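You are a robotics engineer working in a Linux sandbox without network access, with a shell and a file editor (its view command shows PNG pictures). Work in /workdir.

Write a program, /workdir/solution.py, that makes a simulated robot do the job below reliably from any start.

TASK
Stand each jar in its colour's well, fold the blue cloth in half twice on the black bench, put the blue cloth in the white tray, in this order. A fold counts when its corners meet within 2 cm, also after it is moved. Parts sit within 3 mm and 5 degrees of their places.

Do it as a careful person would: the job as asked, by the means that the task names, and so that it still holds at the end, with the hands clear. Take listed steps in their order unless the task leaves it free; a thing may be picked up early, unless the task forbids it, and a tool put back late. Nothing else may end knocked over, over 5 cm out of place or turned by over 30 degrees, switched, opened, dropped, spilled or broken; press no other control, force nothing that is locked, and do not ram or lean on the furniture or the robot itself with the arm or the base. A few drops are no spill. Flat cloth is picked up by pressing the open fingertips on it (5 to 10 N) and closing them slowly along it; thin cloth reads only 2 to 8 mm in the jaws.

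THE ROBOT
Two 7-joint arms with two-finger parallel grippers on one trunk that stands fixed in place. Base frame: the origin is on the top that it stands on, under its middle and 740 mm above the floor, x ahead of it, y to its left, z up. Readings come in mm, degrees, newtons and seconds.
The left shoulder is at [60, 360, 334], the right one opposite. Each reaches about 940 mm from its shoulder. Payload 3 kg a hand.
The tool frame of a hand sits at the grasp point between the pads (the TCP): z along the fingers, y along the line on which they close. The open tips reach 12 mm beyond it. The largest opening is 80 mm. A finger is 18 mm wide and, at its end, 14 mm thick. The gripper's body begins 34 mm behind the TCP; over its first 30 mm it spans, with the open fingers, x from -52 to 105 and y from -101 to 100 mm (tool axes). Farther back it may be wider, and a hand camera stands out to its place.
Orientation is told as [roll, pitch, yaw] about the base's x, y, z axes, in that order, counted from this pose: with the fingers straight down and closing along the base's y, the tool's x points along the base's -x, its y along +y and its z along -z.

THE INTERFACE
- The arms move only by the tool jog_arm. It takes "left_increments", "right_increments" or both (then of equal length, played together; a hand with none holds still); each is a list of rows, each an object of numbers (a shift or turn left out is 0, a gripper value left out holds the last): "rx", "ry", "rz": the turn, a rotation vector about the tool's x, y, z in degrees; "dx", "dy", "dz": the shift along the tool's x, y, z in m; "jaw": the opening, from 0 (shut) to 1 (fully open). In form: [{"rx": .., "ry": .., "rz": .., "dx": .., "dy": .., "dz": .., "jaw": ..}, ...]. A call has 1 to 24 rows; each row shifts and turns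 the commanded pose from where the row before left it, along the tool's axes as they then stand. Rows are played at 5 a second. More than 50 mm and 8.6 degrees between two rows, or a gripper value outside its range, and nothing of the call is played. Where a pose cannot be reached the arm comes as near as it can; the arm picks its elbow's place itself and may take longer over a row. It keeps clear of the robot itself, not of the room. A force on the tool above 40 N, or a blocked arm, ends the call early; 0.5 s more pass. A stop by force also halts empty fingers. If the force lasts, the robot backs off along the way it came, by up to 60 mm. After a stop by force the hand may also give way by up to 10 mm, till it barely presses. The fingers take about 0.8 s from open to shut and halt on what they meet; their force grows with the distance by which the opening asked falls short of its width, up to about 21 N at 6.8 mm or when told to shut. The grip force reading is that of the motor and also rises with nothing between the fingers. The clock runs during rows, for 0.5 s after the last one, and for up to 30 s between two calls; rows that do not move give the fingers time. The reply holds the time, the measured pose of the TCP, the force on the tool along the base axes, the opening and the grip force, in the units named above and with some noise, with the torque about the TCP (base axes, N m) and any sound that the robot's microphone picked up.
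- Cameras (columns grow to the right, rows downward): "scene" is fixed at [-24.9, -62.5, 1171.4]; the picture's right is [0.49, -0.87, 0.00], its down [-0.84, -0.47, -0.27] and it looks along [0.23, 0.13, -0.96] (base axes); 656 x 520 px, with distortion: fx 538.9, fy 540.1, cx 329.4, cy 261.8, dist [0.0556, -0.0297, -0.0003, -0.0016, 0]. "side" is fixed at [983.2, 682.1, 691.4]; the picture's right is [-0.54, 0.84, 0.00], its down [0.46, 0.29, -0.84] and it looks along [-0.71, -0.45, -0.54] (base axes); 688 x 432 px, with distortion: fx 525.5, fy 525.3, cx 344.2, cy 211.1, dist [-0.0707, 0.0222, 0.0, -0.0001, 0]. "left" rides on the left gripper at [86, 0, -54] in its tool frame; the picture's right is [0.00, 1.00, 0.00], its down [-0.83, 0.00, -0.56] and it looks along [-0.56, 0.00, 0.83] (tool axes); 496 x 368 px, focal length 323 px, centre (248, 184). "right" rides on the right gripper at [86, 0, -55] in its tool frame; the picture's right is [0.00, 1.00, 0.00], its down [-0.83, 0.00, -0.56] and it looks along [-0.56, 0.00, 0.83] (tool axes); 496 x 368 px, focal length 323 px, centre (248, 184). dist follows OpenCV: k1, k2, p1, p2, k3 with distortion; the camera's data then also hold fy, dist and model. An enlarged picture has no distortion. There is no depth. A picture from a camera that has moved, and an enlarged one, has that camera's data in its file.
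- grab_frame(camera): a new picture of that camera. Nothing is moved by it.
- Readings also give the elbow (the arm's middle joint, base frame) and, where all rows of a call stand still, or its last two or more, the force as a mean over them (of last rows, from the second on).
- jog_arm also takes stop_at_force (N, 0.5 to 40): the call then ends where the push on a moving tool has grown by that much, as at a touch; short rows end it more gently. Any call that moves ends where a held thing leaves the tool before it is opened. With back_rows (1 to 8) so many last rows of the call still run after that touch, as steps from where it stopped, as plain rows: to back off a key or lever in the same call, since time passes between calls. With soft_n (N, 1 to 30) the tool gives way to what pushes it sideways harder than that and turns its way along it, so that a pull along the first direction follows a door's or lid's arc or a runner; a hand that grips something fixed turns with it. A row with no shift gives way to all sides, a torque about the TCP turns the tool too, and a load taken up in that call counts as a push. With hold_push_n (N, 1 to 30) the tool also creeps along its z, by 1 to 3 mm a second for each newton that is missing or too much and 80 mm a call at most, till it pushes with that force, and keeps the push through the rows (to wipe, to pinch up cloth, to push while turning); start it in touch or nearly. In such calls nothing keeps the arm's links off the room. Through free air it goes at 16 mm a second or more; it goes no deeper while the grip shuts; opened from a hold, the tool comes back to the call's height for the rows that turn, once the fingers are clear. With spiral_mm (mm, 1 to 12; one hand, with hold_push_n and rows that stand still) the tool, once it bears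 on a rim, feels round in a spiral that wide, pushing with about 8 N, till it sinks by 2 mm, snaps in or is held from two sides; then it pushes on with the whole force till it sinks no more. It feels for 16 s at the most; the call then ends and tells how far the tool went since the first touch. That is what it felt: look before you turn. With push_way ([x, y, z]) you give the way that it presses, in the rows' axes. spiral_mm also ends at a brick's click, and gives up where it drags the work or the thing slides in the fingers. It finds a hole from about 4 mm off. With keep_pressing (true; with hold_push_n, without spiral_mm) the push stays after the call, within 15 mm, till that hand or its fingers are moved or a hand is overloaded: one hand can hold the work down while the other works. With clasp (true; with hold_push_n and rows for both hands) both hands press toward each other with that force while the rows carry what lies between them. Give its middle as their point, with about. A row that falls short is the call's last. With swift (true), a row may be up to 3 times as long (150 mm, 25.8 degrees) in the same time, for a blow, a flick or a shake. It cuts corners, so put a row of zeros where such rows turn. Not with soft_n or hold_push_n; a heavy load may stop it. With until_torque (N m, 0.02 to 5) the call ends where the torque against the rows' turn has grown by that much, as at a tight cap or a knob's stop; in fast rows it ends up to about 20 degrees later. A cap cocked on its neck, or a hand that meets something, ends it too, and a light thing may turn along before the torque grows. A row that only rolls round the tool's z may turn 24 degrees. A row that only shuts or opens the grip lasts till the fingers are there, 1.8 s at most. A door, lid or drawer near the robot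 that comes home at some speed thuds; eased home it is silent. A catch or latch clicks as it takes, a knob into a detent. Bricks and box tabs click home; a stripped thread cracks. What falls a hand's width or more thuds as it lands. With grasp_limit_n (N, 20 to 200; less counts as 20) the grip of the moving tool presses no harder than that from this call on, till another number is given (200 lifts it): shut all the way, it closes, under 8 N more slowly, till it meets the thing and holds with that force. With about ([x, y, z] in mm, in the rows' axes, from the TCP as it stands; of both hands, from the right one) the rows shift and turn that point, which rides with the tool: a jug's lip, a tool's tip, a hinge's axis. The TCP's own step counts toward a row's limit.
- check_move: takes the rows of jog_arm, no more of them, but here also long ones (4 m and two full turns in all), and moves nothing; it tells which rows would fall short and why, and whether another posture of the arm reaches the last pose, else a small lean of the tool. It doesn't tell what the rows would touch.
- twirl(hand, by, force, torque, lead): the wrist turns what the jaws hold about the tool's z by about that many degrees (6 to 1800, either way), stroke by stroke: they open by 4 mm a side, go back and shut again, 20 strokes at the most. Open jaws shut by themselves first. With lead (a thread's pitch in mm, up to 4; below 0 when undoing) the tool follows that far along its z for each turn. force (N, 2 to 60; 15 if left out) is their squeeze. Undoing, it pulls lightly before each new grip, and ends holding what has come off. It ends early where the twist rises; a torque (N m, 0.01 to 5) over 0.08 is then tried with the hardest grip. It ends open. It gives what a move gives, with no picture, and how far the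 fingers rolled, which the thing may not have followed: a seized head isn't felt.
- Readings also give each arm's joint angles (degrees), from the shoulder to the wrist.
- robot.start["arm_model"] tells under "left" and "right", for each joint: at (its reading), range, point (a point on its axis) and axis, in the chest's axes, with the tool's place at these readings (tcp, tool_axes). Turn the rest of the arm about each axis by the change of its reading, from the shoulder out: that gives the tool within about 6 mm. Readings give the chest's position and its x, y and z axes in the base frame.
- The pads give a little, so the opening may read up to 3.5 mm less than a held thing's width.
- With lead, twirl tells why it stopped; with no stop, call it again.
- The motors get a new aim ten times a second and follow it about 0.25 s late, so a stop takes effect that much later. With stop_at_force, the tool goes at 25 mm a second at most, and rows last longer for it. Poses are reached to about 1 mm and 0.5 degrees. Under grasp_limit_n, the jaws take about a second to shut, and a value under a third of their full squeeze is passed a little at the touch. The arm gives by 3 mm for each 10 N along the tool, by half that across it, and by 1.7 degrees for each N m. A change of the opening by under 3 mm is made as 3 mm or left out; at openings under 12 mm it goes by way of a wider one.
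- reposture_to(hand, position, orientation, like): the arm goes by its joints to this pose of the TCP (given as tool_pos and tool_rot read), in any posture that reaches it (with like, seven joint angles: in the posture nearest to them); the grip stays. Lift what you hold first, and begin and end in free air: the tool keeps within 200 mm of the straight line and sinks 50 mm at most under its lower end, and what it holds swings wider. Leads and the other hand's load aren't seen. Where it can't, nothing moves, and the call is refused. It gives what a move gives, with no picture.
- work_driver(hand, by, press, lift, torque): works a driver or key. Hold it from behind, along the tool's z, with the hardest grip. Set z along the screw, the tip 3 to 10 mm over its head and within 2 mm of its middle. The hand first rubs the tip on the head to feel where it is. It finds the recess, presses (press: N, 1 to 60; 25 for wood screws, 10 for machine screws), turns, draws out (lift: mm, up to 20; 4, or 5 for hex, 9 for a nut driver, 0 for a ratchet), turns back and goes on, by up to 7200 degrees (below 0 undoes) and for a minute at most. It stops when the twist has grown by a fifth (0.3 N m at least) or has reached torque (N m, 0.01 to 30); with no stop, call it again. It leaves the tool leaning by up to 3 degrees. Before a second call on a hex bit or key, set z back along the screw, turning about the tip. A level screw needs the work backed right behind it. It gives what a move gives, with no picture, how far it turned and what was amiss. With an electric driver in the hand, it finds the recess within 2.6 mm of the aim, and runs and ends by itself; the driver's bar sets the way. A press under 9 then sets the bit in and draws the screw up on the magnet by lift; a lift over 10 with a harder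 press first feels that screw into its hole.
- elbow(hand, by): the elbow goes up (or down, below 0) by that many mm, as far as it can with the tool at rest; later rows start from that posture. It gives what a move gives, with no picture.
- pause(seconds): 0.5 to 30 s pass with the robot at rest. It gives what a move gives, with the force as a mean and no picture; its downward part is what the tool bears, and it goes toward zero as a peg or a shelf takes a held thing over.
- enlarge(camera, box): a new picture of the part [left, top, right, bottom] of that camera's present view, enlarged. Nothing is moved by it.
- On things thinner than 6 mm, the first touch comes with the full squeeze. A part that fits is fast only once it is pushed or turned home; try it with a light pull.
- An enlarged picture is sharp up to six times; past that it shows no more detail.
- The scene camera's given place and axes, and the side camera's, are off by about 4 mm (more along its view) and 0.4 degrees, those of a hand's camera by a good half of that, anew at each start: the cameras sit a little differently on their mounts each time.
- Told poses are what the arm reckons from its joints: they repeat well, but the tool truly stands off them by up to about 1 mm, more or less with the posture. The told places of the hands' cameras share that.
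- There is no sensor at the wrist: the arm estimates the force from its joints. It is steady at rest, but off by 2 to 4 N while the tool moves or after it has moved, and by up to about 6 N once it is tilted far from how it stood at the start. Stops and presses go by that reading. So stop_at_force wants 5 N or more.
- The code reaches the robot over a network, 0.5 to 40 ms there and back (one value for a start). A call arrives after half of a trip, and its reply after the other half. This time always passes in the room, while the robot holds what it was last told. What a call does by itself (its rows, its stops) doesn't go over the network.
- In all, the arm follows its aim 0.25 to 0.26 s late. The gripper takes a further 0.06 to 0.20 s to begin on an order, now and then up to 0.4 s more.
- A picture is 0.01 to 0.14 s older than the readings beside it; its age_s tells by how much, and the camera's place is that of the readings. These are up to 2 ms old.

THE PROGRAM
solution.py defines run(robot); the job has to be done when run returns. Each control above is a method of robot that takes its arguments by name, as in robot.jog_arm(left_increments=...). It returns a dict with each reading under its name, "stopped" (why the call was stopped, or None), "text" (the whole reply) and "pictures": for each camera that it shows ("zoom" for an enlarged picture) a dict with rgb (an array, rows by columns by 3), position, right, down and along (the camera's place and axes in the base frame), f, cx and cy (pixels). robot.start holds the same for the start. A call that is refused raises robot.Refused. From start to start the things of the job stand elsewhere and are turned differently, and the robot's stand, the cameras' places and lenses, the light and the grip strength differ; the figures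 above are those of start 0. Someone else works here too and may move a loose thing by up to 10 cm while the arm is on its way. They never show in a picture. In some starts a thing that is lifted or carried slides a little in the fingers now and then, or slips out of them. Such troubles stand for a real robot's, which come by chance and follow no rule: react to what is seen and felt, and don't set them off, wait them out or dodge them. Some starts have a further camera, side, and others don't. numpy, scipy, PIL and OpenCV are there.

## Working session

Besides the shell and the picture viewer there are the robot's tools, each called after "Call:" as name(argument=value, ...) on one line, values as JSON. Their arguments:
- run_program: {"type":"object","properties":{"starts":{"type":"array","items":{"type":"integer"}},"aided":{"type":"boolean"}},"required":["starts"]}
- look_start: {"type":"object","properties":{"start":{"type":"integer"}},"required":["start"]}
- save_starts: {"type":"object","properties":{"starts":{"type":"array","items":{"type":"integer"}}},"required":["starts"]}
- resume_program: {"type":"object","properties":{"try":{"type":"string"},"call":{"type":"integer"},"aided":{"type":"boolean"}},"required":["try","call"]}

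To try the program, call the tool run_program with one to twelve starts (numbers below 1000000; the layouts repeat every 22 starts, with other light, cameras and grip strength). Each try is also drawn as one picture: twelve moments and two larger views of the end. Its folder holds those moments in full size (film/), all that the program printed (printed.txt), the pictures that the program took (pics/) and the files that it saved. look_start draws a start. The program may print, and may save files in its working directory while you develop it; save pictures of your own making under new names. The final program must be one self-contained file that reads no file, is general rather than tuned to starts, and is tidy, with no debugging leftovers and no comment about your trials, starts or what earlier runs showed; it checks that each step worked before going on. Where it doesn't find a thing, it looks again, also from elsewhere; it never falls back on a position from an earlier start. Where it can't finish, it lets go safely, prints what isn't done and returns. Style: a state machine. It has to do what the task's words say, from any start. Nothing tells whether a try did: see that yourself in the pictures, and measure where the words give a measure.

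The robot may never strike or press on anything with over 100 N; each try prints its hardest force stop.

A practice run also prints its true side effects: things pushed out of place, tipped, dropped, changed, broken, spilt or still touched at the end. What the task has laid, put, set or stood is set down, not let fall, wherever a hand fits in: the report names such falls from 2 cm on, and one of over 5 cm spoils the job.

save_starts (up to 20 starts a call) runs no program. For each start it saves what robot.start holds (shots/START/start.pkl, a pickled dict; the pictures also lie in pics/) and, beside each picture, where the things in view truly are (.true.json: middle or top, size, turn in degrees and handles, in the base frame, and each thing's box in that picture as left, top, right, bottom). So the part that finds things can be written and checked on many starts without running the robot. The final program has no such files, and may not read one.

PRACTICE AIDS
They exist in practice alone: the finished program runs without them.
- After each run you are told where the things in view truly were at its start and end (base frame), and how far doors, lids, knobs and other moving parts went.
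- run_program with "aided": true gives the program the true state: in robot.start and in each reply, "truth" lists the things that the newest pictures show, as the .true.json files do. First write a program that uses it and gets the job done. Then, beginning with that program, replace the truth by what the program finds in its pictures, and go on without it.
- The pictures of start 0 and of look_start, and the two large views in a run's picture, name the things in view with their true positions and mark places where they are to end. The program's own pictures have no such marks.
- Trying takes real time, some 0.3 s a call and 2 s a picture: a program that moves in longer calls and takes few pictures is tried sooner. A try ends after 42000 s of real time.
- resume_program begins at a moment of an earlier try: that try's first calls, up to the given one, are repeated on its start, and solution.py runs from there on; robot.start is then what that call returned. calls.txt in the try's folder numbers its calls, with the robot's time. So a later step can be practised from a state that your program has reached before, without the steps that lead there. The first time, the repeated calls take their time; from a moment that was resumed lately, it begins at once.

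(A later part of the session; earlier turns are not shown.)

```bash
cd /workdir && ls src dev && wc -l src/*.py && cat src/10_head.py
```

```text
dev:
__pycache__
base.py
build.py
devlog.py
kit.py
l.sh
lib.py
mont.py
old_cloth.py
show.sh
t_cal.py
t_cal2.py
t_col.py
t_edge.py
t_held.py
t_lid.py
t_lid2.py
tops.py
v.sh
x1.py
x2.py
x3.py
x4.py
x5.py

src:
10_head.py
20_view.py
30_arms.py
40_jars.py
50_cloth.py
60_steps.py
90_run.py
  123 src/10_head.py
  313 src/20_view.py
  165 src/30_arms.py
  252 src/40_jars.py
  202 src/50_cloth.py
  289 src/60_steps.py
   26 src/90_run.py
 1370 total
"""Stand the jars in their wells, fold the blue cloth twice and put it in the tray.

Lengths are mm, angles degrees, and places are in the robot's base frame, whose z = 0 is the
bench top. The job is two state machines, JarSteps and then ClothSteps: every state does one
step, checks it and names the state that follows.
"""
import itertools
import math
from collections import namedtuple

import cv2
import numpy as np
from scipy.optimize import least_squares
from scipy.spatial.transform import Rotation, Slerp

HANDS = ("left", "right")
OTHER = {"left": "right", "right": "left"}
SIDE = {"left": 1.0, "right": -1.0}
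EASY_YAW = {"left": -80.0, "right": 80.0}    # the middle of each wrist's range over the bench

FULL_OPENING = 80.0
TIP = 12.0                                   # how far the fingertips reach beyond the TCP
CAMERA_PLACE = np.array([86.0, 0.0, -54.0])  # of a hand's camera, in tool axes
CAMERA_LEAN = 34.0                           # the tool's pitch at which it looks straight down
UP = np.array([0.0, 0.0, 1.0])

HUES = {"green": 123.0, "yellow": 49.0, "red": 2.0, "purple": 271.0, "blue": 214.0}
JAR_COLOURS = ("green", "yellow", "red", "purple")
JAR_HEIGHT, LID_HEIGHT, LID_RADIUS, FOOT_RADIUS = 44.0, 10.0, 17.0, 14.7
HOLDER_TOP, WELL_FLOOR, RING_RADIUS = 24.0, 6.0, 24.0
JAR_GRIP_Z, TRAVEL_Z = 38.0, 130.0
CLOTH_SIDE, CLOTH_THICKNESS = 312.0, 1.9
TRAY_SIDE, TRAY_RIM, TRAY_FLOOR = 240.0, 30.0, 4.0
WORK_MIDDLE = np.array([350.0, 150.0])


class Trouble(Exception):
    """A step did not go as meant; the state machine lets go and starts that part afresh."""


# ---------------------------------------------------------------- geometry

Pose = namedtuple("Pose", "p R")


def attitude(yaw=0.0, pitch=0.0, roll=0.0):
    """The tool's axes as columns; all zero is fingers down, closing along the base's y."""
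    turn = Rotation.from_euler("xyz", [roll, pitch, yaw], degrees=True)
    return turn.as_matrix() @ np.diag([-1.0, 1.0, -1.0])


def at(xy, z, R):
    return Pose(np.array([xy[0], xy[1], z], float), R)


def turned(R, yaw=0.0, lean=0.0):
    """The tool's axes turned about the vertical, then leant so that the fingers point to -x."""
    return Rotation.from_euler("zy", [yaw, lean], degrees=True).as_matrix() @ R


def shifted(pose, by):
    return Pose(pose.p + by, pose.R)


def norm(v):
    return float(np.linalg.norm(v))


def unit(v):
    return np.asarray(v, float) / max(norm(v), 1e-9)


def heading(v):
    return math.degrees(math.atan2(v[1], v[0]))


def towards(angle):
    return np.array([math.cos(math.radians(angle)), math.sin(math.radians(angle))])


def wrapped(angle):
    return (angle + 180.0) % 360.0 - 180.0


def angle_between(R, S):
    return math.degrees(Rotation.from_matrix(R.T @ S).magnitude())


def area(outline):
    return cv2.contourArea(np.float32(outline))


def gap_to_line(points, start, end):
    """How far each point is from the stretch between start and end."""
    share = np.clip((points - start) @ (end - start) / max(norm(end - start) ** 2, 1e-9), 0, 1)
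    return np.linalg.norm(points - start - share[:, None] * (end - start), axis=1)


def line_through(points):
    """A point on the line that fits these points, and its direction from the first to the last."""
    middle = points.mean(0)
    direction = np.linalg.svd(points - middle, full_matrices=False)[2][0]
    return middle, direction if direction @ (points[-1] - points[0]) >= 0 else -direction


def left_of(direction):
    return np.array([-direction[1], direction[0]])


def looking_at(point, distance, yaw, pitch=CAMERA_LEAN):
    """The tool pose whose camera has the point in the middle of its picture."""
    R = attitude(yaw, pitch)
    lean = math.radians(CAMERA_LEAN)
    along = R @ np.array([-math.sin(lean), 0.0, math.cos(lean)])
    return Pose(np.asarray(point, float) - distance * along - R @ CAMERA_PLACE, R)


def circle(centre, radius, axis=UP, count=48):
    first = unit(np.cross(axis, [0.36, 0.48, 0.8]))
    angles = np.linspace(0, 2 * np.pi, count, endpoint=False)[:, None]
    return centre + radius * (np.cos(angles) * first + np.sin(angles) * np.cross(axis, first))
```

```bash
cd /workdir && cat src/20_view.py
```

```text
# ---------------------------------------------------------------- pictures

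class View:
    """One picture with its camera; `fix` corrects the camera's told place and axes."""

    def __init__(self, picture, fix=np.zeros(6)):
        self.picture = picture
        self.rgb = picture["rgb"]
        self.size = np.array(self.rgb.shape[1::-1])
        self.focal = np.array([picture["f"], picture.get("fy", picture["f"])])
        self.middle = np.array([picture["cx"], picture["cy"]]) - 0.5
        self.dist = np.asarray(picture.get("dist", np.zeros(5)), float)
        axes = np.column_stack([picture["right"], picture["down"], picture["along"]])
        self.place = np.asarray(picture["position"], float) + axes @ fix[:3]
        self.axes = axes @ Rotation.from_rotvec(fix[3:], degrees=True).as_matrix()
        self._hsv = None

    def project(self, points):
        local = (np.atleast_2d(points) - self.place) @ self.axes
        flat = local[:, :2] / np.maximum(local[:, 2:], 1e-3)
        if self.dist.any():
            rays = np.column_stack([flat, np.ones(len(flat))])
            flat = cv2.projectPoints(rays, np.zeros(3), np.zeros(3), np.eye(3), self.dist)[0][:, 0]
        return self.middle + self.focal * flat

    def rays(self, pixels):
        flat = (np.atleast_2d(pixels).astype(float) - self.middle) / self.focal
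        if self.dist.any():
            flat = cv2.undistortPoints(flat[:, None], np.eye(3), self.dist)[:, 0]
        return np.column_stack([flat, np.ones(len(flat))]) @ self.axes.T

    def on_level(self, pixels, z):
        """Where the rays through these pixels meet the level plane at height z."""
        rays = self.rays(pixels)
        return self.place + rays * ((z - self.place[2]) / np.minimum(rays[:, 2], -1e-3))[:, None]

    def shows(self, pixels, margin=1.0):
        return np.all((pixels >= margin) & (pixels <= self.size - 1 - margin), axis=-1)

    @property
    def hsv(self):
        """Hue, saturation and value after the colour cast is taken out."""
        if self._hsv is None:
            rgb = cv2.GaussianBlur(self.rgb.astype(np.float32), (0, 0), 0.6)
            pixels = rgb[::3, ::3].reshape(-1, 3)
            high, low = pixels.max(1), pixels.min(1)
            grey = pixels[(high - low < 0.35 * high) & (high > 30) & (high < 235)]
            cast = np.median(grey / grey.mean(1, keepdims=True), 0) if len(grey) > 50 else 1.0
            self._hsv = cv2.cvtColor((rgb / cast / 255).astype(np.float32), cv2.COLOR_RGB2HSV)
        return self._hsv

    def mask(self, colour):
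        hue, saturation, value = np.moveaxis(self.hsv, 2, 0)
        near = np.abs(wrapped(hue - HUES[colour])) < 22
        if colour == "blue":
            return near & (saturation > 0.3) & (saturation * value > 0.05)
        return near & (saturation > 0.22) & (saturation * value > 0.09)

    def outlines(self, colour, least=12):
        mask = cv2.morphologyEx(self.mask(colour).astype(np.uint8), cv2.MORPH_CLOSE, np.ones((3, 3)))
        found, _ = cv2.findContours(mask, cv2.RETR_EXTERNAL, cv2.CHAIN_APPROX_NONE)
        return [c[:, 0].astype(float) for c in found if len(c) >= least]

    def value_at(self, points):
        pixels = self.project(points)
        pixels = np.rint(pixels[self.shows(pixels)]).astype(int)
        return self.hsv[pixels[:, 1], pixels[:, 0]]

    def brightness_map(self, xs, ys, z):
        """The brightness on a level grid, rows by x; NaN where it is out of view or blue."""
        grid = np.array(np.meshgrid(xs, ys, [z], indexing="ij")).reshape(3, -1).T
        pixels = np.float32(self.project(grid)).reshape(len(xs), len(ys), 2)
        brightness = np.where(self.mask("blue"), np.float32("nan"), self.hsv[..., 2])
        return cv2.remap(brightness, pixels, None, cv2.INTER_LINEAR, borderValue=math.nan)


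FAN = np.array([towards(a) for a in range(0, 360, 10)])


def fit_outline(view, outline, model, guess, extra=lambda q: ()):
    """Fits a convex shape, model(parameters) -> points, to an outline by its extent in all
    directions; extra(parameters) gives further errors to keep small. Returns the parameters
    and the misfit in mm that most directions stay within."""
    reach = outline @ FAN.T
    free = view.shows(outline[reach.argmax(0)])
    if free.sum() < len(FAN) / 2:
        return np.asarray(guess, float), math.inf
    seen = reach.max(0)[free]
    scale = norm(model(guess).mean(0) - view.place) / view.focal[0]

    def misfit(q):
        bleed = 0.6 + 1.4 * math.tanh(q[-1])  # of the colour past the true edge, in pixels
        gaps = (view.project(model(q[:-1])) @ FAN[free].T).max(0) + bleed - seen
        return np.concatenate([gaps * scale, extra(q[:-1]), [0.3 * q[-1]]])

    fit = least_squares(misfit, [*guess, 0.0], loss="cauchy", f_scale=0.5 + 0.5 * scale, max_nfev=30)
    return fit.x[:-1], float(np.percentile(np.abs(fit.fun[:len(seen)]), 75)) / max(1.0, scale)


def best_fit(view, colour, height, model, tolerance):
    """The place of the patch of that colour that fits model(xy) best, or None."""
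    best = None
    for outline in view.outlines(colour):
        xy, misfit = fit_outline(view, outline, model, view.on_level(outline, height).mean(0)[:2])
        if misfit < tolerance:
            best, tolerance = xy, misfit
    return best


def lid_points(top, axis=UP):
    return np.vstack([circle(top, LID_RADIUS - 0.6, axis), circle(top - axis, LID_RADIUS, axis),
                      circle(top - LID_HEIGHT * axis, LID_RADIUS, axis)])


def find_ring(view, colour):
    """The middle of that colour's well, or None."""
    return best_fit(view, colour, HOLDER_TOP, lambda xy: circle([*xy, HOLDER_TOP], RING_RADIUS), 0.7)


def find_lid(view, colour, top=JAR_HEIGHT):
    """The axis of that colour's jar if it stands upright with its top at that height."""
    return best_fit(view, colour, top, lambda xy: lid_points(np.array([*xy, top])), 1.2)


def find_seated_jar(view, colour):
    """The middle of that colour's well if that colour's lid stands over it, else None."""
    def lid(xy):
        return lid_points(np.array([*xy, WELL_FLOOR + JAR_HEIGHT]))

    xy = best_fit(view, colour, HOLDER_TOP,
                  lambda xy: np.vstack([lid(xy), circle([*xy, HOLDER_TOP], RING_RADIUS)]), 1.2)
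    if xy is None:
        return None
    hole = view.value_at(np.vstack([circle([*xy, HOLDER_TOP], r) for r in (6, 12)]))[:, 2]
    ring = view.value_at(circle([*xy, HOLDER_TOP], RING_RADIUS - 2.5))[:, 2]
    return xy if len(hole) and np.percentile(hole, 25) > 0.5 * np.median(ring) else None


def foot_offset(view, pose, drop):
    """How far the foot of the jar in the fingers, `drop` below the TCP, stands off the TCP's
    plumb line. It is told by the white body's end against the dark; None if none is seen."""
    near = unit(np.append((view.place - pose.p)[:2], 0.0))
    spans = np.arange(FOOT_RADIUS - 16, FOOT_RADIUS + 12, 0.1)
    edges = []
    for aside in (-3.0, 0.0, 3.0):
        line = pose.p - drop * UP + aside * np.cross(UP, near) + spans[:, None] * near
        _, saturation, value = view.value_at(line).T
        white = value * (1 - saturation)
        dark = np.flatnonzero(white < 0.55 * np.median(white[:30]))
        if len(white) == len(spans) and len(dark) and dark[0] > 30:
            edges.append(spans[dark[0]] - math.sqrt(FOOT_RADIUS ** 2 - aside ** 2))
    return float(np.median(edges)) * near[:2] if len(edges) > 1 else None


def calibrated(pictures):
    """The correction of a hand's camera that makes its views of the wells agree."""
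    sightings = []
    for picture in pictures:
        view = View(picture)
        for colour in JAR_COLOURS:
            xy = find_ring(view, colour)
            if xy is not None and view.shows(view.project(circle([*xy, HOLDER_TOP], RING_RADIUS))).all():
                sightings.append((colour, picture, xy, view.project([*xy, HOLDER_TOP])))
    colours = sorted({s[0] for s in sightings})
    if len(sightings) < len(colours) + 4:
        return None

    def misfit(q):
        wells = dict(zip(colours, q[6:].reshape(-1, 2)))
        gaps = [View(picture, q[:6]).on_level(pixel, HOLDER_TOP)[0, :2] - wells[colour]
                for colour, picture, _, pixel in sightings]
        return np.concatenate([np.ravel(gaps) / 0.3, q[:3] / (2.0, 2.0, 3.5), q[3:6] / 0.35])

    guess = [np.mean([s[2] for s in sightings if s[0] == c], 0) for c in colours]
    fit = least_squares(misfit, np.concatenate([np.zeros(6), *guess]))
    return fit.x[:6] if np.abs(fit.fun).max() < 6 else None


def find_cloth(view, z=CLOTH_THICKNESS):
    """The outline of the largest blue thing, carried onto that level, or None."""
    outlines = [view.on_level(o, z)[:, :2] for o in view.outlines("blue", 60)]
    outlines = [o for o in outlines if np.abs(o.mean(0) - WORK_MIDDLE).max() < 600]
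    return max(outlines, key=area, default=None)


def find_bench_edge(view):
    """The x of the bench's front edge, seen from above it as a step in brightness, or None."""
    xs = view.place[0] + np.arange(20.0, 220.0, 0.5)
    seen = view.brightness_map(xs, view.place[1] + np.arange(-300.0, 300.0, 4.0), 0.0)
    steps = np.log((seen[8:] + 0.02) / (seen[:-8] + 0.02))
    rows = np.isfinite(steps).sum(1) > 20
    profile = np.zeros(len(steps))
    profile[rows] = np.abs(np.nanmedian(steps[rows], 1))
    peak = (np.abs(np.arange(len(profile)) - profile.argmax()) < 12) & (profile > 0.5 * profile.max())
    return float(np.average(xs[4:-4][peak], weights=profile[peak])) if profile.max() > 0.12 else None


Tray = namedtuple("Tray", "middle turn")


def find_tray(view, about):
    """The white square near that place whose rim stands out from the bench all round, or None."""
    marks = np.arange(-420.0, 421.0, 4.0)
    seen = view.brightness_map(about[0] + marks, about[1] + marks, TRAY_RIM)
    known = np.isfinite(seen)
    if known.sum() < 2000:
        return None
    dark, bright = np.percentile(seen[known], (8, 95))
    white = np.float32(np.where(known, np.sign(seen - (0.55 * dark + 0.45 * bright)), 0))
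    x, y = np.meshgrid(*[np.arange(-200.0, 201.0, 4.0)] * 2, indexing="ij")
    best, least = None, 0.5
    for turn in np.arange(0.0, 90.0, 2.0):
        c, s = towards(turn)
        out = np.maximum(np.abs(c * x + s * y), np.abs(c * y - s * x)) - TRAY_SIDE / 2
        rim, round_it = (out < 0) & (out > -30), (out > 0) & (out < 20)
        score = cv2.filter2D(white, -1, np.float32(rim / rim.sum() - round_it / round_it.sum()) / 2,
                             borderType=cv2.BORDER_CONSTANT)
        if score.max() > least:
            best, least = Tray(about + marks[list(np.unravel_index(score.argmax(), score.shape))], turn), score.max()
    DEV.log("tray", best, least)  # DEV
    return best


def outside_tray(tray, points):
    """How far each point lies outside the tray's rim; below zero within it."""
    axes = np.column_stack([towards(tray.turn), towards(tray.turn + 90)])
    return np.abs((points - tray.middle) @ axes).max(-1) - TRAY_SIDE / 2


def find_lower_edge(view, under, ahead, inward):
    """How far along `ahead` the cloth on the bench reaches, just inward of that place; or None."""
    outlines = [view.on_level(o, 2 * CLOTH_THICKNESS)[:, :2] for o in view.outlines("blue", 40)]
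    points = np.vstack([np.zeros((0, 2)), *outlines])
    strips = np.floor((points - under) @ inward / 8)
    reaches = [(points[strips == k] @ ahead).max() for k in range(5) if (strips == k).any()]
    return float(np.median(reaches)) if len(reaches) > 2 else None


Corner = namedtuple("Corner", "index xy inward angle")


class Shape:
    """The cloth's outline on the bench, as evenly spaced points going anticlockwise."""
    SPACING = 2.0

    def __init__(self, outline):
        if cv2.contourArea(np.float32(outline), oriented=True) < 0:
            outline = outline[::-1]
        smooth = sum(np.roll(outline, k, 0) for k in range(-2, 3)) / 5
        closed = np.vstack([smooth, smooth[:1]])
        run = np.append(0, np.cumsum(np.linalg.norm(np.diff(closed, axis=0), axis=1)))
        marks = np.arange(0, run[-1], self.SPACING)
        self.points = np.column_stack([np.interp(marks, run, c) for c in closed.T])
        self.area = area(self.points)
        middle, sides, self.turn = cv2.minAreaRect(np.float32(self.points))
        self.middle, self.sides = np.array(middle), np.array(sides)

    def stretch(self, index, length):
        """The points from that one on for that length; backwards if it is negative."""
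        steps = np.arange(int(abs(length) / self.SPACING) + 1) * int(np.sign(length))
        return self.points[(index + steps) % len(self.points)]

    def corner_at(self, index):
        xy = self.points[index]
        ahead, back = (unit(self.stretch(index, way)[-8:].mean(0) - xy) for way in (44, -44))
        angle = (heading(back) - heading(ahead)) % 360
        return Corner(index, xy, towards(heading(ahead) + angle / 2), angle)

    def corners(self, widest=125):
        every = [self.corner_at(index) for index in range(len(self.points))]
        angles = np.array([corner.angle for corner in every])
        sharpest = np.min([np.roll(angles, k) for k in range(-15, 16)], 0)
        return [c for c, least in zip(every, sharpest) if c.angle == least and c.angle < widest]

    def straight_run(self, corner, way, tolerance=5.0):
        """How far the outline runs straight from a corner, forwards (1) or backwards (-1)."""
        for length in range(30, 340, 6):
            points = self.stretch(corner.index, way * length)
            if gap_to_line(points, points[0], points[-1]).max() > tolerance + length / 60:
                break
        return length - 6

    def ends(self):
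        """The two points of the outline that are farthest apart, as corners."""
        gaps = np.linalg.norm(self.points[:, None] - self.points, axis=2)
        return [self.corner_at(index) for index in np.unravel_index(gaps.argmax(), gaps.shape)]

    def nearest(self, xy):
        return int(np.linalg.norm(self.points - xy, axis=1).argmin())

    def farthest(self, direction):
        return int((self.points @ direction).argmax())

    def side(self, first, second):
        """The points from one index on to the other."""
        return self.stretch(first, (second - first) % len(self.points) * self.SPACING)

    def box(self):
        """The indices of the corners of a cloth that lies square to the bench: front right,
        front left, back left and back right."""
        return [self.farthest(towards(angle)) for angle in (-45, 45, 135, -135)]

    def box_corners(self):
        """Those corners, as the meeting points of the sides' last stretches."""
        return np.array([self.inset(index, 1, 0.0, 0.0)[0] for index in self.box()])

    def inset(self, index, way, first, second):
        """The point so far inside the two sides that leave a corner, that way and the other,
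        and the direction of the second side."""
        lines = [line_through(self.stretch(index, sense * 70)[4:]) for sense in (way, -way)]
        inward = np.array([sense * left_of(line[1]) for sense, line in zip((way, -way), lines)])
        depths = [normal @ line[0] + depth for normal, line, depth in zip(inward, lines, (first, second))]
        return np.linalg.lstsq(inward, depths, rcond=None)[0], lines[1][1]
```

```bash
cd /workdir && cat src/30_arms.py src/40_jars.py
```

```text
# ---------------------------------------------------------------- moving

def increment(start, end):
    shift = start.R.T @ (end.p - start.p) / 1000.0
    turn = Rotation.from_matrix(start.R.T @ end.R).as_rotvec(degrees=True)
    return dict(zip(("dx", "dy", "dz", "rx", "ry", "rz"), map(float, (*shift, *turn))))


def yaw_of(hand, R):
    """The tool's yaw, counted within the range that this hand's wrist turns through."""
    return wrapped(heading(R[:, 1]) - 90 - EASY_YAW[hand]) + EASY_YAW[hand]


def between(hand, start, end, count):
    """Evenly spaced poses up to `end`, turning the way that keeps the wrist in its range."""
    shares = np.arange(1, count + 1) / count
    first, last = yaw_of(hand, start.R), yaw_of(hand, end.R)
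    leans = Slerp([0, 1], Rotation.from_matrix([turned(start.R, -first), turned(end.R, -last)]))
    return [Pose(start.p + share * (end.p - start.p), turned(lean, first + share * (last - first)))
            for share, lean in zip(shares, leans(shares).as_matrix())]


def rows_needed(hand, start, end, step):
    poses = [start] + between(hand, start, end, 8)
    turn = 8 * max(angle_between(a.R, b.R) for a, b in zip(poses, poses[1:]))
    return max(1, math.ceil(max(norm(end.p - start.p) / step, turn / 8.4) - 1e-6))


def wrist_room(hand, pose):
    """How far the wrist is outside the zone about the arm's foot in which the arm would fold
    up and swing its elbow back towards the wall."""
    fingers = pose.R[:, 2]
    flange = pose.p - 207 * fingers - [60, 360 * SIDE[hand], 0]
    out = unit(flange * [1, 1, 0])
    wrist = flange - 88 * unit(out - (out @ fingers) * fingers)
    return wrist @ out - np.interp(wrist[2], (230, 334, 450, 560), (185, 215, 230, 265))


def eased(hand, pose):
    """The pose, with the fingers leant towards the arm's foot as far as the wrist needs."""
    axis = np.cross(UP, unit((pose.p - [60, 360 * SIDE[hand], 0]) * [1, 1, 0]))
    for lean in range(0, 61, 3):
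        leant = Pose(pose.p, Rotation.from_rotvec(lean * axis, degrees=True).as_matrix() @ pose.R)
        if wrist_room(hand, leant) >= 0:
            break
    return leant


class Arms:
    """Both arms and their cameras, driven by poses in the base frame."""

    def __init__(self, robot):
        self.robot = robot
        self.readings = dict(robot.start)
        self.aim = {hand: self.pose(hand) for hand in HANDS}
        self.fix = {}

    def pose(self, hand):
        roll, pitch, yaw = self.readings[hand + "_tool_rot"]
        return Pose(np.array(self.readings[hand + "_tool_pos"], float), attitude(yaw, pitch, roll))

    def opening(self, hand):
        return self.readings[hand + "_opening"]

    def push(self, hand):
        return self.readings[hand + "_wrist_force"][2]

    def note(self, reply):
        """Keeps a reply's readings; an aim that was not reached gives way to the true pose,
        unless the hand is just held back by what it presses on."""
        self.readings.update(reply)
        for hand in HANDS:
            pose, aim = self.pose(hand), self.aim[hand]
            give = 0.0 if reply["stopped"] else 0.4 * max(self.push(hand) - 1.5, 0.0)
            if norm(pose.p - aim.p) > 1.5 + give or angle_between(pose.R, aim.R) > 0.8 + give / 3:
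                self.aim[hand] = pose
        DEV.reply(self, reply)  # DEV
        return reply["stopped"]

    def look(self, camera):
        reply = self.robot.grab_frame(camera=camera)
        DEV.picture(self, camera, reply)  # DEV
        return View(reply["pictures"][camera], self.fix.get(camera, np.zeros(6)))

    def can_reach(self, ways):
        """Whether each hand in {hand: [poses]} can follow its way from where it is."""
        if any(wrist_room(hand, pose) < -5 for hand, way in ways.items() for pose in way):
            return False
        rows = {}
        for hand, way in ways.items():
            track = [self.aim[hand]]
            for pose in way:
                track += between(hand, track[-1], pose, 2)
            rows[hand + "_increments"] = [increment(a, b) for a, b in zip(track, track[1:])]
        reply = self.robot.check_move(**rows)
        DEV.log("   check", reply["text"][:150]) if "short" in reply["text"] else None  # DEV
        return not any("fall short" in key for key in reply)

    def play(self, ways, step=48.0, opening=None, **options):
        """Takes the hands together through their poses, at most `step` mm a row.
        Returns why the robot stopped early, or None."""
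        tracks = {hand: [self.aim[hand]] for hand in ways}
        for leg in zip(*ways.values()):
            ends = dict(zip(ways, leg))
            count = max(rows_needed(hand, tracks[hand][-1], end, step) for hand, end in ends.items())
            for hand, end in ends.items():
                tracks[hand] += between(hand, tracks[hand][-1], end, count)
        rows = {hand: [increment(a, b) for a, b in zip(track, track[1:])]
                for hand, track in tracks.items()}
        if opening is not None:
            for hand in rows:
                wanted = opening[hand] if isinstance(opening, dict) else opening
                rows[hand][0]["jaw"] = wanted / FULL_OPENING
        total = len(next(iter(rows.values())))
        for first in range(0, total, 24):
            last = min(first + 24, total)
            for hand in rows:
                self.aim[hand] = tracks[hand][last]
            call = {hand + "_increments": rows[hand][first:last] for hand in rows}
            stopped = self.note(self.robot.jog_arm(**call, **options))
            if stopped:
                return stopped
            if any(norm(self.pose(hand).p - tracks[hand][last].p) > 8 for hand in rows):
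                DEV.log("SHORT", len(rows[hand][first:last]), [l for l in DEV.text.splitlines() if not l.startswith(("left_", "right_", "chest"))])  # DEV
                return "fell short"
        return None

    def move(self, ways, **options):
        stopped = self.play(ways, **options)
        if stopped:
            raise Trouble("a move ended early: %s" % stopped)

    def go(self, hand, *poses, **options):
        self.move({hand: list(poses)}, **options)

    def feel(self, hand, pose, force, step=5.0):
        """Moves gently towards the pose; tells whether something was met on the way."""
        return bool(self.play({hand: [pose]}, step=step, stop_at_force=force))

    def rise(self, z, *hands):
        """Takes these hands straight up, as far as they are below that height."""
        low = [hand for hand in hands if self.aim[hand].p[2] < z - 1]
        if low:
            self.move({hand: [at(self.aim[hand].p, z, self.aim[hand].R)] for hand in low})

    def grip(self, opening, *hands):
        rows = {hand + "_increments": [{"jaw": opening / FULL_OPENING}] for hand in hands}
        self.note(self.robot.jog_arm(**rows))

    def close_slowly(self, hand):
        """Shuts the fingers 4 mm a row; a slight rocking keeps each row from waiting on them."""
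        openings = [*np.arange(self.opening(hand) - 4, 12, -4), 0, 0, 0, 0]
        rows = [{"dx": 0.0002 * (-1) ** k, "jaw": float(o) / FULL_OPENING} for k, o in enumerate(openings)]
        return self.note(self.robot.jog_arm(**{hand + "_increments": rows}))

    def raise_elbows(self):
        """An elbow that has drifted down and outward keeps its hand from coming near the trunk."""
        for hand in HANDS:
            if self.readings[hand + "_elbow"][2] < 600:
                self.note(self.robot.elbow(hand=hand, by=200))

    def wait(self, seconds):
        self.note(self.robot.pause(seconds=seconds))


# ---------------------------------------------------------------- the jars

PARKED = {hand: at((490, 600 * SIDE[hand]), 400, attitude()) for hand in HANDS}
SURVEYS = [{"left": at((x, left), z, attitude(0, CAMERA_LEAN)),
            "right": at((x, right), z, attitude(0, CAMERA_LEAN))}
           for x, left, right, z in ((440, 420, -110, 360), (510, 200, -260, 300),
                                     (380, 540, 60, 400), (400, 260, -200, 440))]


class JarSteps:
    """The states that stand the jars in their wells. The left hand does it; the right one
    only brings a jar nearer that the left cannot reach."""

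    def __init__(self, arms):
        self.arms = arms
        self.wells, self.jars = {}, {}
        self.put, self.seated = set(), set()
        self.heap = None
        self.colour = self.hand = self.well_attitude = None
        self.surveys = 0

    def note_wells(self, view):
        for colour in set(JAR_COLOURS) - self.seated:
            ring = find_ring(view, colour)
            if ring is not None:
                self.wells[colour] = ring

    def note_jars(self, view):
        """Notes of each jar in view whether it is in its well, or else where it stands."""
        for colour in JAR_COLOURS:
            well = find_seated_jar(view, colour)
            if well is not None and colour in self.put:
                self.wells[colour] = well
                self.seated.add(colour)
                self.jars.pop(colour, None)
            elif (lid := find_lid(view, colour)) is not None:
                self.seated.discard(colour)
                self.jars[colour] = lid

    def obstacles(self):
        """Rows of x, y and radius for all that stands about, but for the jar in work."""
        discs = [(*xy, LID_RADIUS) for colour, xy in self.jars.items() if colour != self.colour]
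        discs += [(*xy, 48.0) for xy in self.wells.values()]
        if self.heap is not None:
            discs += [(*xy, 0.0) for xy in self.heap[::4]]
        return np.array(discs)

    def room(self, start, end):
        discs = self.obstacles()
        return (gap_to_line(discs[:, :2], start, end) - discs[:, 2]).min()

    def survey(self):
        """Looks over the bench with both hands' cameras, from another place each time."""
        arms = self.arms
        poses = SURVEYS[self.surveys % len(SURVEYS)]
        self.surveys += 1
        arms.rise(TRAVEL_Z + 50, *HANDS)
        arms.move({hand: [poses[hand]] for hand in HANDS}, opening=60)
        views = [arms.look(hand) for hand in ("right", "left")]
        for view in views:
            self.note_wells(view)
        for view in views:
            self.note_jars(view)
        self.heap = max((o for o in map(find_cloth, views) if o is not None), key=area, default=None)
        DEV.log("survey", list(self.wells), list(self.jars), self.seated)  # DEV
        if len(self.wells) < len(JAR_COLOURS):
            return self.survey
        return self.choose_jar if "left" in arms.fix else self.calibrate

    def calibrate(self):
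        """Views the wells from several sides to learn how the left camera truly sits."""
        arms = self.arms
        arms.go("right", PARKED["right"])
        middle = np.append(np.mean(list(self.wells.values()), 0), HOLDER_TOP)
        pictures = []
        for yaw, pitch, distance in ((-10, 34, 450), (-30, 10, 180), (-130, 15, 180),
                                     (-140, 15, 380), (-80, 30, 260), (-100, 0, 220)):
            pose = looking_at(middle, distance, yaw, pitch)
            if arms.can_reach({"left": [pose]}) and not arms.play({"left": [pose]}):
                view = arms.look("left")
                pictures.append(view.picture)
            fix = calibrated(pictures) if len(pictures) > 3 else None
            if fix is not None:
                arms.fix["left"] = fix
                DEV.log("fix", fix)  # DEV
                for picture in pictures:
                    self.note_wells(View(picture, fix))
                return self.choose_jar
        return self.survey

    def choose_jar(self):
        """Takes next the jar that has the most room about it."""
        if len(self.seated) == len(JAR_COLOURS):
            return self.check_jars
        if not self.jars:
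            return self.survey

        def room_about(colour):
            self.colour = colour
            return self.room(self.jars[colour], self.jars[colour])

        self.colour = max(self.jars, key=room_about)
        return self.approach_jar

    def grasp_attitudes(self, hand, xy):
        """Ways to turn the hand over a jar: those with room for the fingers come first."""
        def merit(yaw):
            reach = 37 * towards(yaw + 90)
            room = min(self.room(xy + reach, xy + reach), self.room(xy - reach, xy - reach))
            return min(room, 30) - 0.05 * abs(yaw + 100 * SIDE[hand])

        yaws = [SIDE[hand] * yaw for yaw in range(-180, 1, 15)]
        return [attitude(yaw) for yaw in sorted(yaws, key=merit, reverse=True)]

    def approach_jar(self):
        arms, xy = self.arms, self.jars[self.colour]
        for hand in HANDS:
            if norm(arms.aim[OTHER[hand]].p - PARKED[OTHER[hand]].p) > 20:
                arms.rise(TRAVEL_Z + 50, OTHER[hand])
                arms.go(OTHER[hand], PARKED[OTHER[hand]])
            now = arms.aim[hand]
            for R in self.grasp_attitudes(hand, xy):
                way = [at(now.p, max(now.p[2], TRAVEL_Z), now.R), at(xy, TRAVEL_Z, R), at(xy, 85, R)]
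                if arms.can_reach({hand: way + [at(xy, JAR_GRIP_Z, R)]}):
                    self.hand = hand
                    arms.go(hand, *way, opening=60)
                    return self.grasp_jar
        del self.jars[self.colour]
        raise Trouble("no hand reaches the %s jar" % self.colour)

    def grasp_jar(self):
        """Looks before the fingers go down and again before they shut."""
        arms, hand, colour = self.arms, self.hand, self.colour
        R, expected = arms.aim[hand].R, self.jars.pop(colour)
        view = arms.look(hand)
        xy = find_lid(view, colour)
        if xy is None:
            return self.survey
        self.jars[colour] = xy
        if norm(xy - expected) > 15:
            return self.approach_jar
        arms.go(hand, at(xy, 62, R))
        met = arms.feel(hand, at(xy, JAR_GRIP_Z, R), 8)
        between_fingers = find_lid(arms.look(hand), colour)
        DEV.log("grasp", colour, xy, between_fingers, met)  # DEV
        if arms.pose(hand).p[2] > JAR_GRIP_Z + 4 or (between_fingers is not None and norm(between_fingers - xy) > 6):
            arms.go(hand, at(xy, 85, R))
            return self.grasp_jar
        arms.grip(0, hand)
        if not self.holds_jar():
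            raise Trouble("the %s jar is not in the fingers" % colour)
        del self.jars[colour]
        return self.carry_jar if hand == "left" else self.bring_jar_nearer

    def holds_jar(self):
        return abs(self.arms.opening(self.hand) - 2 * LID_RADIUS) < 4.5

    def carrying_way(self, goal, R):
        """The way to a place with the jar in hand: just off the bench where that is clear."""
        now = self.arms.aim[self.hand]
        start = now.p[:2] + min(norm(goal - now.p[:2]), 20) * unit(goal - now.p[:2])
        z = JAR_GRIP_Z + (10 if self.room(start, goal) > 42 else 62)
        return [at(now.p, z, now.R), at(goal, z, R)]

    def set_jar_down(self):
        """Stands the jar in hand on the nearest free spot that the left hand can come to."""
        arms, hand = self.arms, self.hand
        now = arms.aim[hand]
        spots = [np.array([x, y], float) for x in range(290, 451, 20) for y in range(-150, 151, 20)]
        spot = max(spots, key=lambda xy: min(self.room(xy, xy), 70) - 0.02 * norm(xy - now.p[:2]))
        arms.rise(JAR_GRIP_Z + 32 if now.p[2] > JAR_GRIP_Z + 2 else 0, hand)
        arms.go(hand, *self.carrying_way(spot, now.R), at(spot, JAR_GRIP_Z + 10, now.R))
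        arms.feel(hand, at(spot, JAR_GRIP_Z - 0.5, now.R), 6, step=2.0)
        arms.grip(60, hand)
        arms.rise(TRAVEL_Z, hand)
        self.jars[self.colour] = spot

    def bring_jar_nearer(self):
        self.set_jar_down()
        return self.approach_jar

    def carry_jar(self):
        arms, well = self.arms, self.wells[self.colour]
        before = well + [95, 0]
        over = HOLDER_TOP + JAR_GRIP_Z + 13
        for yaw in (-120, -105, -135, -90, -70):
            R = attitude(yaw)
            way = self.carrying_way(before, R)
            height = max(over, way[-1].p[2])
            way += [at(before, height, R), at(well, height, R), at(well, over, R)]
            if arms.can_reach({"left": way + [at(well, WELL_FLOOR + JAR_GRIP_Z, R)]}):
                arms.go("left", *way, step=35.0)
                return self.seat_jar
        raise Trouble("the %s well is out of reach" % self.colour)

    def seat_jar(self):
        """Sets the jar's foot over the ring by sight and lowers it by feel."""
        arms, colour = self.arms, self.colour
        R, drop = arms.aim["left"].R, JAR_GRIP_Z
        for nudge in ((0, 0), (0, 0), (1.5, 0), (-1.5, 0), (0, 1.5), (0, -1.5)):
            if not self.holds_jar():
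                raise Trouble("the %s jar has slipped out" % colour)
            view, expected = arms.look("left"), self.wells[colour]
            self.note_wells(view)
            offset = foot_offset(view, arms.pose("left"), drop)
            DEV.log("seat", colour, expected, self.wells[colour], offset)  # DEV
            if norm(self.wells[colour] - expected) > 10:
                arms.rise(JAR_GRIP_Z + 62, "left")
                return self.carry_jar
            xy = self.wells[colour] + R[:2, :2] @ nudge - (0 if offset is None else offset)
            arms.go("left", at(xy, HOLDER_TOP + drop + 5, R))
            if not arms.feel("left", at(xy, HOLDER_TOP + drop - 6, R), 6, step=2.0):
                arms.feel("left", at(xy, WELL_FLOOR + drop, R), 7, step=2.5)
            z = arms.pose("left").p[2]
            if z < WELL_FLOOR + drop + 7 and self.holds_jar():
                return self.release_jar
            drop = max(JAR_GRIP_Z, z - HOLDER_TOP)
            arms.rise(HOLDER_TOP + drop + 13, "left")
        raise Trouble("the %s jar does not go in" % colour)

    def release_jar(self):
        arms = self.arms
        arms.grip(46, "left")
        self.put.add(self.colour)
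        arms.rise(TRAVEL_Z, "left")
        view = arms.look("left")
        self.note_wells(view)
        self.note_jars(view)
        DEV.log("released", self.colour, self.seated, self.jars, {k: (t["centre"], t["tilt"]) for k, t in DEV.truth.items() if "jar" in k})  # DEV
        return self.choose_jar

    def check_jars(self):
        """Looks down on the holder once more, to see all four jars in their wells."""
        arms = self.arms
        middle = np.append(np.mean(list(self.wells.values()), 0), HOLDER_TOP)
        arms.go("left", looking_at(middle, 260, -50, 25))
        self.seated.clear()
        view = arms.look("left")
        self.note_wells(view)
        self.note_jars(view)
        DEV.log("check", self.wells, self.seated, self.jars)  # DEV
        return None if len(self.seated) == len(JAR_COLOURS) else self.survey

    def recover(self):
        """Puts down a jar that is still held, and looks afresh."""
        if self.hand and self.holds_jar():
            self.set_jar_down()
        elif self.hand:
            self.arms.grip(50, self.hand)
        return self.survey
```

```bash
cd /workdir && cat src/50_cloth.py
```

```text
# ---------------------------------------------------------------- handling the cloth

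HOVER_Z, HANG_Z = 105.0, 305.0
OVERHANG, INSET = 26.0, 15.0   # of an edge that is to be scooped, and of the fingers from its ends
SCOOP_LEAN, TOE = 55.0, 12.0
ASIDE = {hand: at((520, 480 * SIDE[hand]), 360, attitude(-90 * SIDE[hand])) for hand in HANDS}

Manner = namedtuple("Manner", "opening inset z crosswise")
MANNERS = (Manner(46.0, 17.0, 12.3, False), Manner(56.0, 22.0, 11.5, False),
           Manner(50.0, 18.0, 11.3, True), Manner(64.0, 24.0, 10.8, True))
Pinch = namedtuple("Pinch", "xy closing anchor")  # closing is a heading; anchor is on the outline


def hold(hand, xy, z, line=90.0, lean=0.0, toe=0.0, low=0.0):
    """The pose with the fingertips at that place, closing across a line that heads from the
    right hand to the left. The fingers lean to point to that line's left and toe in along it.
    With `low`, half the opening, the place is that of the lower fingertip."""
    toed = Rotation.from_euler("x", -SIDE[hand] * toe, degrees=True).as_matrix() @ attitude(-90 * SIDE[hand])
    R = turned(turned(toed, 0, lean), line - 90)
    return shifted(at(xy, z, R), low * np.sign(R[2, 1]) * R[:, 1] - TIP * R[:, 2])


def pair(middle, z, span, line=90.0, lean=0.0, toe=0.0):
    return {hand: hold(hand, middle + SIDE[hand] * span / 2 * towards(line), z, line, lean, toe)
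            for hand in HANDS}


def pinch_at_corner(shape, near, closing, manner):
    """A pinch along the weave at the corner near that place; on the bias the cloth would only
    shear. A sharp point is several layers, and is taken across."""
    corner = min(shape.corners(150), key=lambda c: norm(c.xy - near), default=None)
    if corner is None or norm(corner.xy - near) > 45:
        raise Trouble("the cloth's corner is not where it was seen")
    choices = [shape.inset(corner.index, way, manner.opening / 2 + 3, manner.inset) for way in (1, -1)]
    xy, along = max(choices, key=lambda choice: abs(choice[1] @ towards(closing)))
    if norm(xy - corner.xy) > manner.opening + 6:
        return Pinch(corner.xy + 30 * corner.inward, heading(corner.inward) + 90, corner.xy)
    return Pinch(xy, heading(along), corner.xy)


def pinch_at_edge(shape, near, closing, manner):
    """A pinch that gathers the edge near that place into a ridge."""
    index = shape.nearest(near)
    middle, along = line_through(shape.stretch(index - 12, 48))
    if norm(middle - near) > 45:
        raise Trouble("the cloth's edge is not where it was seen")
    return Pinch(middle + (manner.opening / 2 + 3) * left_of(along), heading(along) + 90, middle)


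def shape_in(view):
    outline = find_cloth(view)
    if outline is None or area(outline) < 900:
        raise Trouble("the cloth is not in view")
    return Shape(outline)


class ClothHands:
    """What the hands do with the cloth: pinch, slide, scoop, carry and let go of it."""

    def __init__(self, arms):
        self.arms = arms
        self.holding = set()

    def lifted(self, hand, z=HOVER_Z):
        now = self.arms.aim[hand]
        return eased(hand, at(now.p, max(now.p[2], z), now.R))

    def step_aside(self, hand):
        if norm(self.arms.aim[hand].p - ASIDE[hand].p) > 20:
            self.arms.go(hand, self.lifted(hand), ASIDE[hand])

    def look_down(self, xy, distance):
        """The left camera's view straight down on that place, with the right hand out of it."""
        self.step_aside("right")
        self.arms.go("left", self.lifted("left"), eased("left", looking_at([*xy, 0.0], distance, 0)),
                     opening=FULL_OPENING)
        return self.arms.look("left")

    def look_for_tail(self, hand, xy, direction):
        """The cloth's shape about its farthest point that way, seen from this hand's own side."""
        for _ in range(3):
            pose = looking_at([*xy, 0.0], 330, -90 * SIDE[hand], 12)
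            self.arms.go(hand, self.lifted(hand), eased(hand, pose), opening=FULL_OPENING)
            view = self.arms.look(hand)
            shape = shape_in(view)
            tail = shape.farthest(direction)
            xy = shape.points[tail]
            if view.shows(view.project([*xy, 0.0]), 30).all():
                return shape, tail
        raise Trouble("the cloth's end is not in view")

    def over(self, hand, pinch, yaw):
        """The hand above a pinch, turned the way round that is nearer to that yaw."""
        turn = (pinch.closing - yaw) % 180 - 90
        return attitude(yaw + turn)

    def pinch(self, hand, plan, shape, near, line=90.0):
        """Pinches where plan() says, looking again from close above, till the cloth stays in
        the fingers. The hand is turned as near as may be to holding it across that line."""
        arms = self.arms
        for manner in MANNERS:
            pinch = plan(shape, near, line + (0 if manner.crosswise else 90), manner)
            R = self.over(hand, pinch, line - 90 - 90 * SIDE[hand])
            if OTHER[hand] in self.holding and norm(pinch.xy - arms.aim[OTHER[hand]].p[:2]) < 195:
                raise Trouble("the hands would come too close")
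            arms.go(hand, self.lifted(hand), eased(hand, at(pinch.xy, HOVER_Z, R)), opening=manner.opening)
            pinch = plan(shape_in(arms.look(hand)), pinch.anchor, pinch.closing, manner)
            if self.gather(hand, at(pinch.xy, manner.z, self.over(hand, pinch, yaw_of(hand, R)))):
                self.holding.add(hand)
                return
            arms.go(hand, self.lifted(hand), opening=manner.opening)
            shape, near = shape_in(arms.look(hand)), pinch.anchor
        raise Trouble("the cloth does not come up in the fingers")

    def gather(self, hand, pose):
        """Presses the open fingertips on the cloth, closes them slowly along it and lifts a
        little; tells whether the cloth is in them."""
        arms = self.arms
        arms.go(hand, at(pose.p, 34, pose.R))
        if arms.feel(hand, pose, 14):
            pose = at(pose.p, max(pose.p[2], arms.pose(hand).p[2] - 1.5), pose.R)
        for _ in range(4):
            arms.play({hand: [pose]}, step=4.0)
            if not arms.close_slowly(hand) or arms.opening(hand) < 12:
                break
        pressed = arms.opening(hand)  # DEV
        arms.play({hand: [shifted(pose, 26 * UP)]}, opening=0, step=13.0)
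        DEV.log("pinched", hand, pose.p, round(yaw_of(hand, pose.R)), pressed, arms.opening(hand))  # DEV
        return self.has_cloth(hand)

    def has_cloth(self, hand):
        return 0.8 < self.arms.opening(hand) < 25

    def carry(self, *stations, step=35.0):
        """Takes the hands through these stations, each {hand: pose}, and checks their hold."""
        self.arms.move({hand: [eased(hand, station[hand]) for station in stations]
                        for hand in stations[0]}, step=step)
        if not all(map(self.has_cloth, self.holding)):
            raise Trouble("the cloth has slipped out")

    def span(self):
        return norm((self.arms.aim["left"].p - self.arms.aim["right"].p)[:2])

    def let_go(self, *hands, away=np.zeros(2)):
        self.arms.grip(44, *hands)
        self.holding -= set(hands)
        clear = {hand: shifted(self.arms.aim[hand], [*away, 30]) for hand in hands}
        self.arms.move({hand: [eased(hand, pose), eased(hand, shifted(pose, 60 * UP))]
                        for hand, pose in clear.items()})

    def slide(self, places, shifts, layers):
        """Presses lightly on the cloth at these places, {hand: xy}, and slides it along x."""
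        z = 1.25 * layers - 0.4

        def way(*stops):
            return {hand: [hold(hand, xy + [share * shifts[hand], 0], height) for share, height in stops]
                    for hand, xy in places.items()}

        self.arms.move({hand: [self.lifted(hand), *poses] for hand, poses in way((0, 95), (0, z + 14)).items()},
                       opening=30)
        self.arms.move(way((0, z)), step=5.0)
        self.arms.move(way((1, z)), step=7.0)
        self.arms.move(way((1, 95)))

    def scoop(self, lanes, edge):
        """Takes cloth that overhangs the bench's edge by its faces, each hand at its y: the
        lower finger comes in beneath it and rises just clear of the bench."""
        arms = self.arms

        def way(*stops):
            return {hand: [hold(hand, (edge + out, y), z, 90, SCOOP_LEAN,
                                np.clip(17 - 0.08 * SIDE[hand] * y, 8, 22), low) for out, z, low in stops]
                    for hand, y in lanes.items()}

        arms.move({hand: [self.lifted(hand), *poses]
                   for hand, poses in way((35, 110, 0), (55, -32, 28)).items()}, opening=56)
        arms.move(way((11, -32, 28)), step=15.0)
        arms.move(way((12, -2, 28)), step=10.0)
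        arms.grip(28, *lanes)
        arms.move(way((11, 2, 14)), step=12.0)
        arms.grip(0, *lanes)
        self.holding = set(lanes)
        DEV.log("scooped", [arms.opening(hand) for hand in lanes])  # DEV

    def put_down(self):
        """Brings whatever is still held over the middle of the bench and lets it go there."""
        arms = self.arms
        holding = [hand for hand in HANDS if hand in self.holding and self.has_cloth(hand)]
        self.holding = set()
        if holding:
            arms.play({hand: [self.lifted(hand, 200)] for hand in HANDS})
            for hand in set(HANDS) - set(holding):
                self.step_aside(hand)
            middle = np.mean([arms.aim[hand].p for hand in holding], 0)
            goals = ([430, 80, HANG_Z], [380, 80, 150], [370, 80, 50])
            arms.play({hand: [eased(hand, shifted(arms.aim[hand], goal - middle)) for goal in goals]
                       for hand in holding}, step=35.0)
        arms.grip(44, *HANDS)
        arms.play({hand: [self.lifted(hand, 140)] for hand in HANDS})
        arms.raise_elbows()
```

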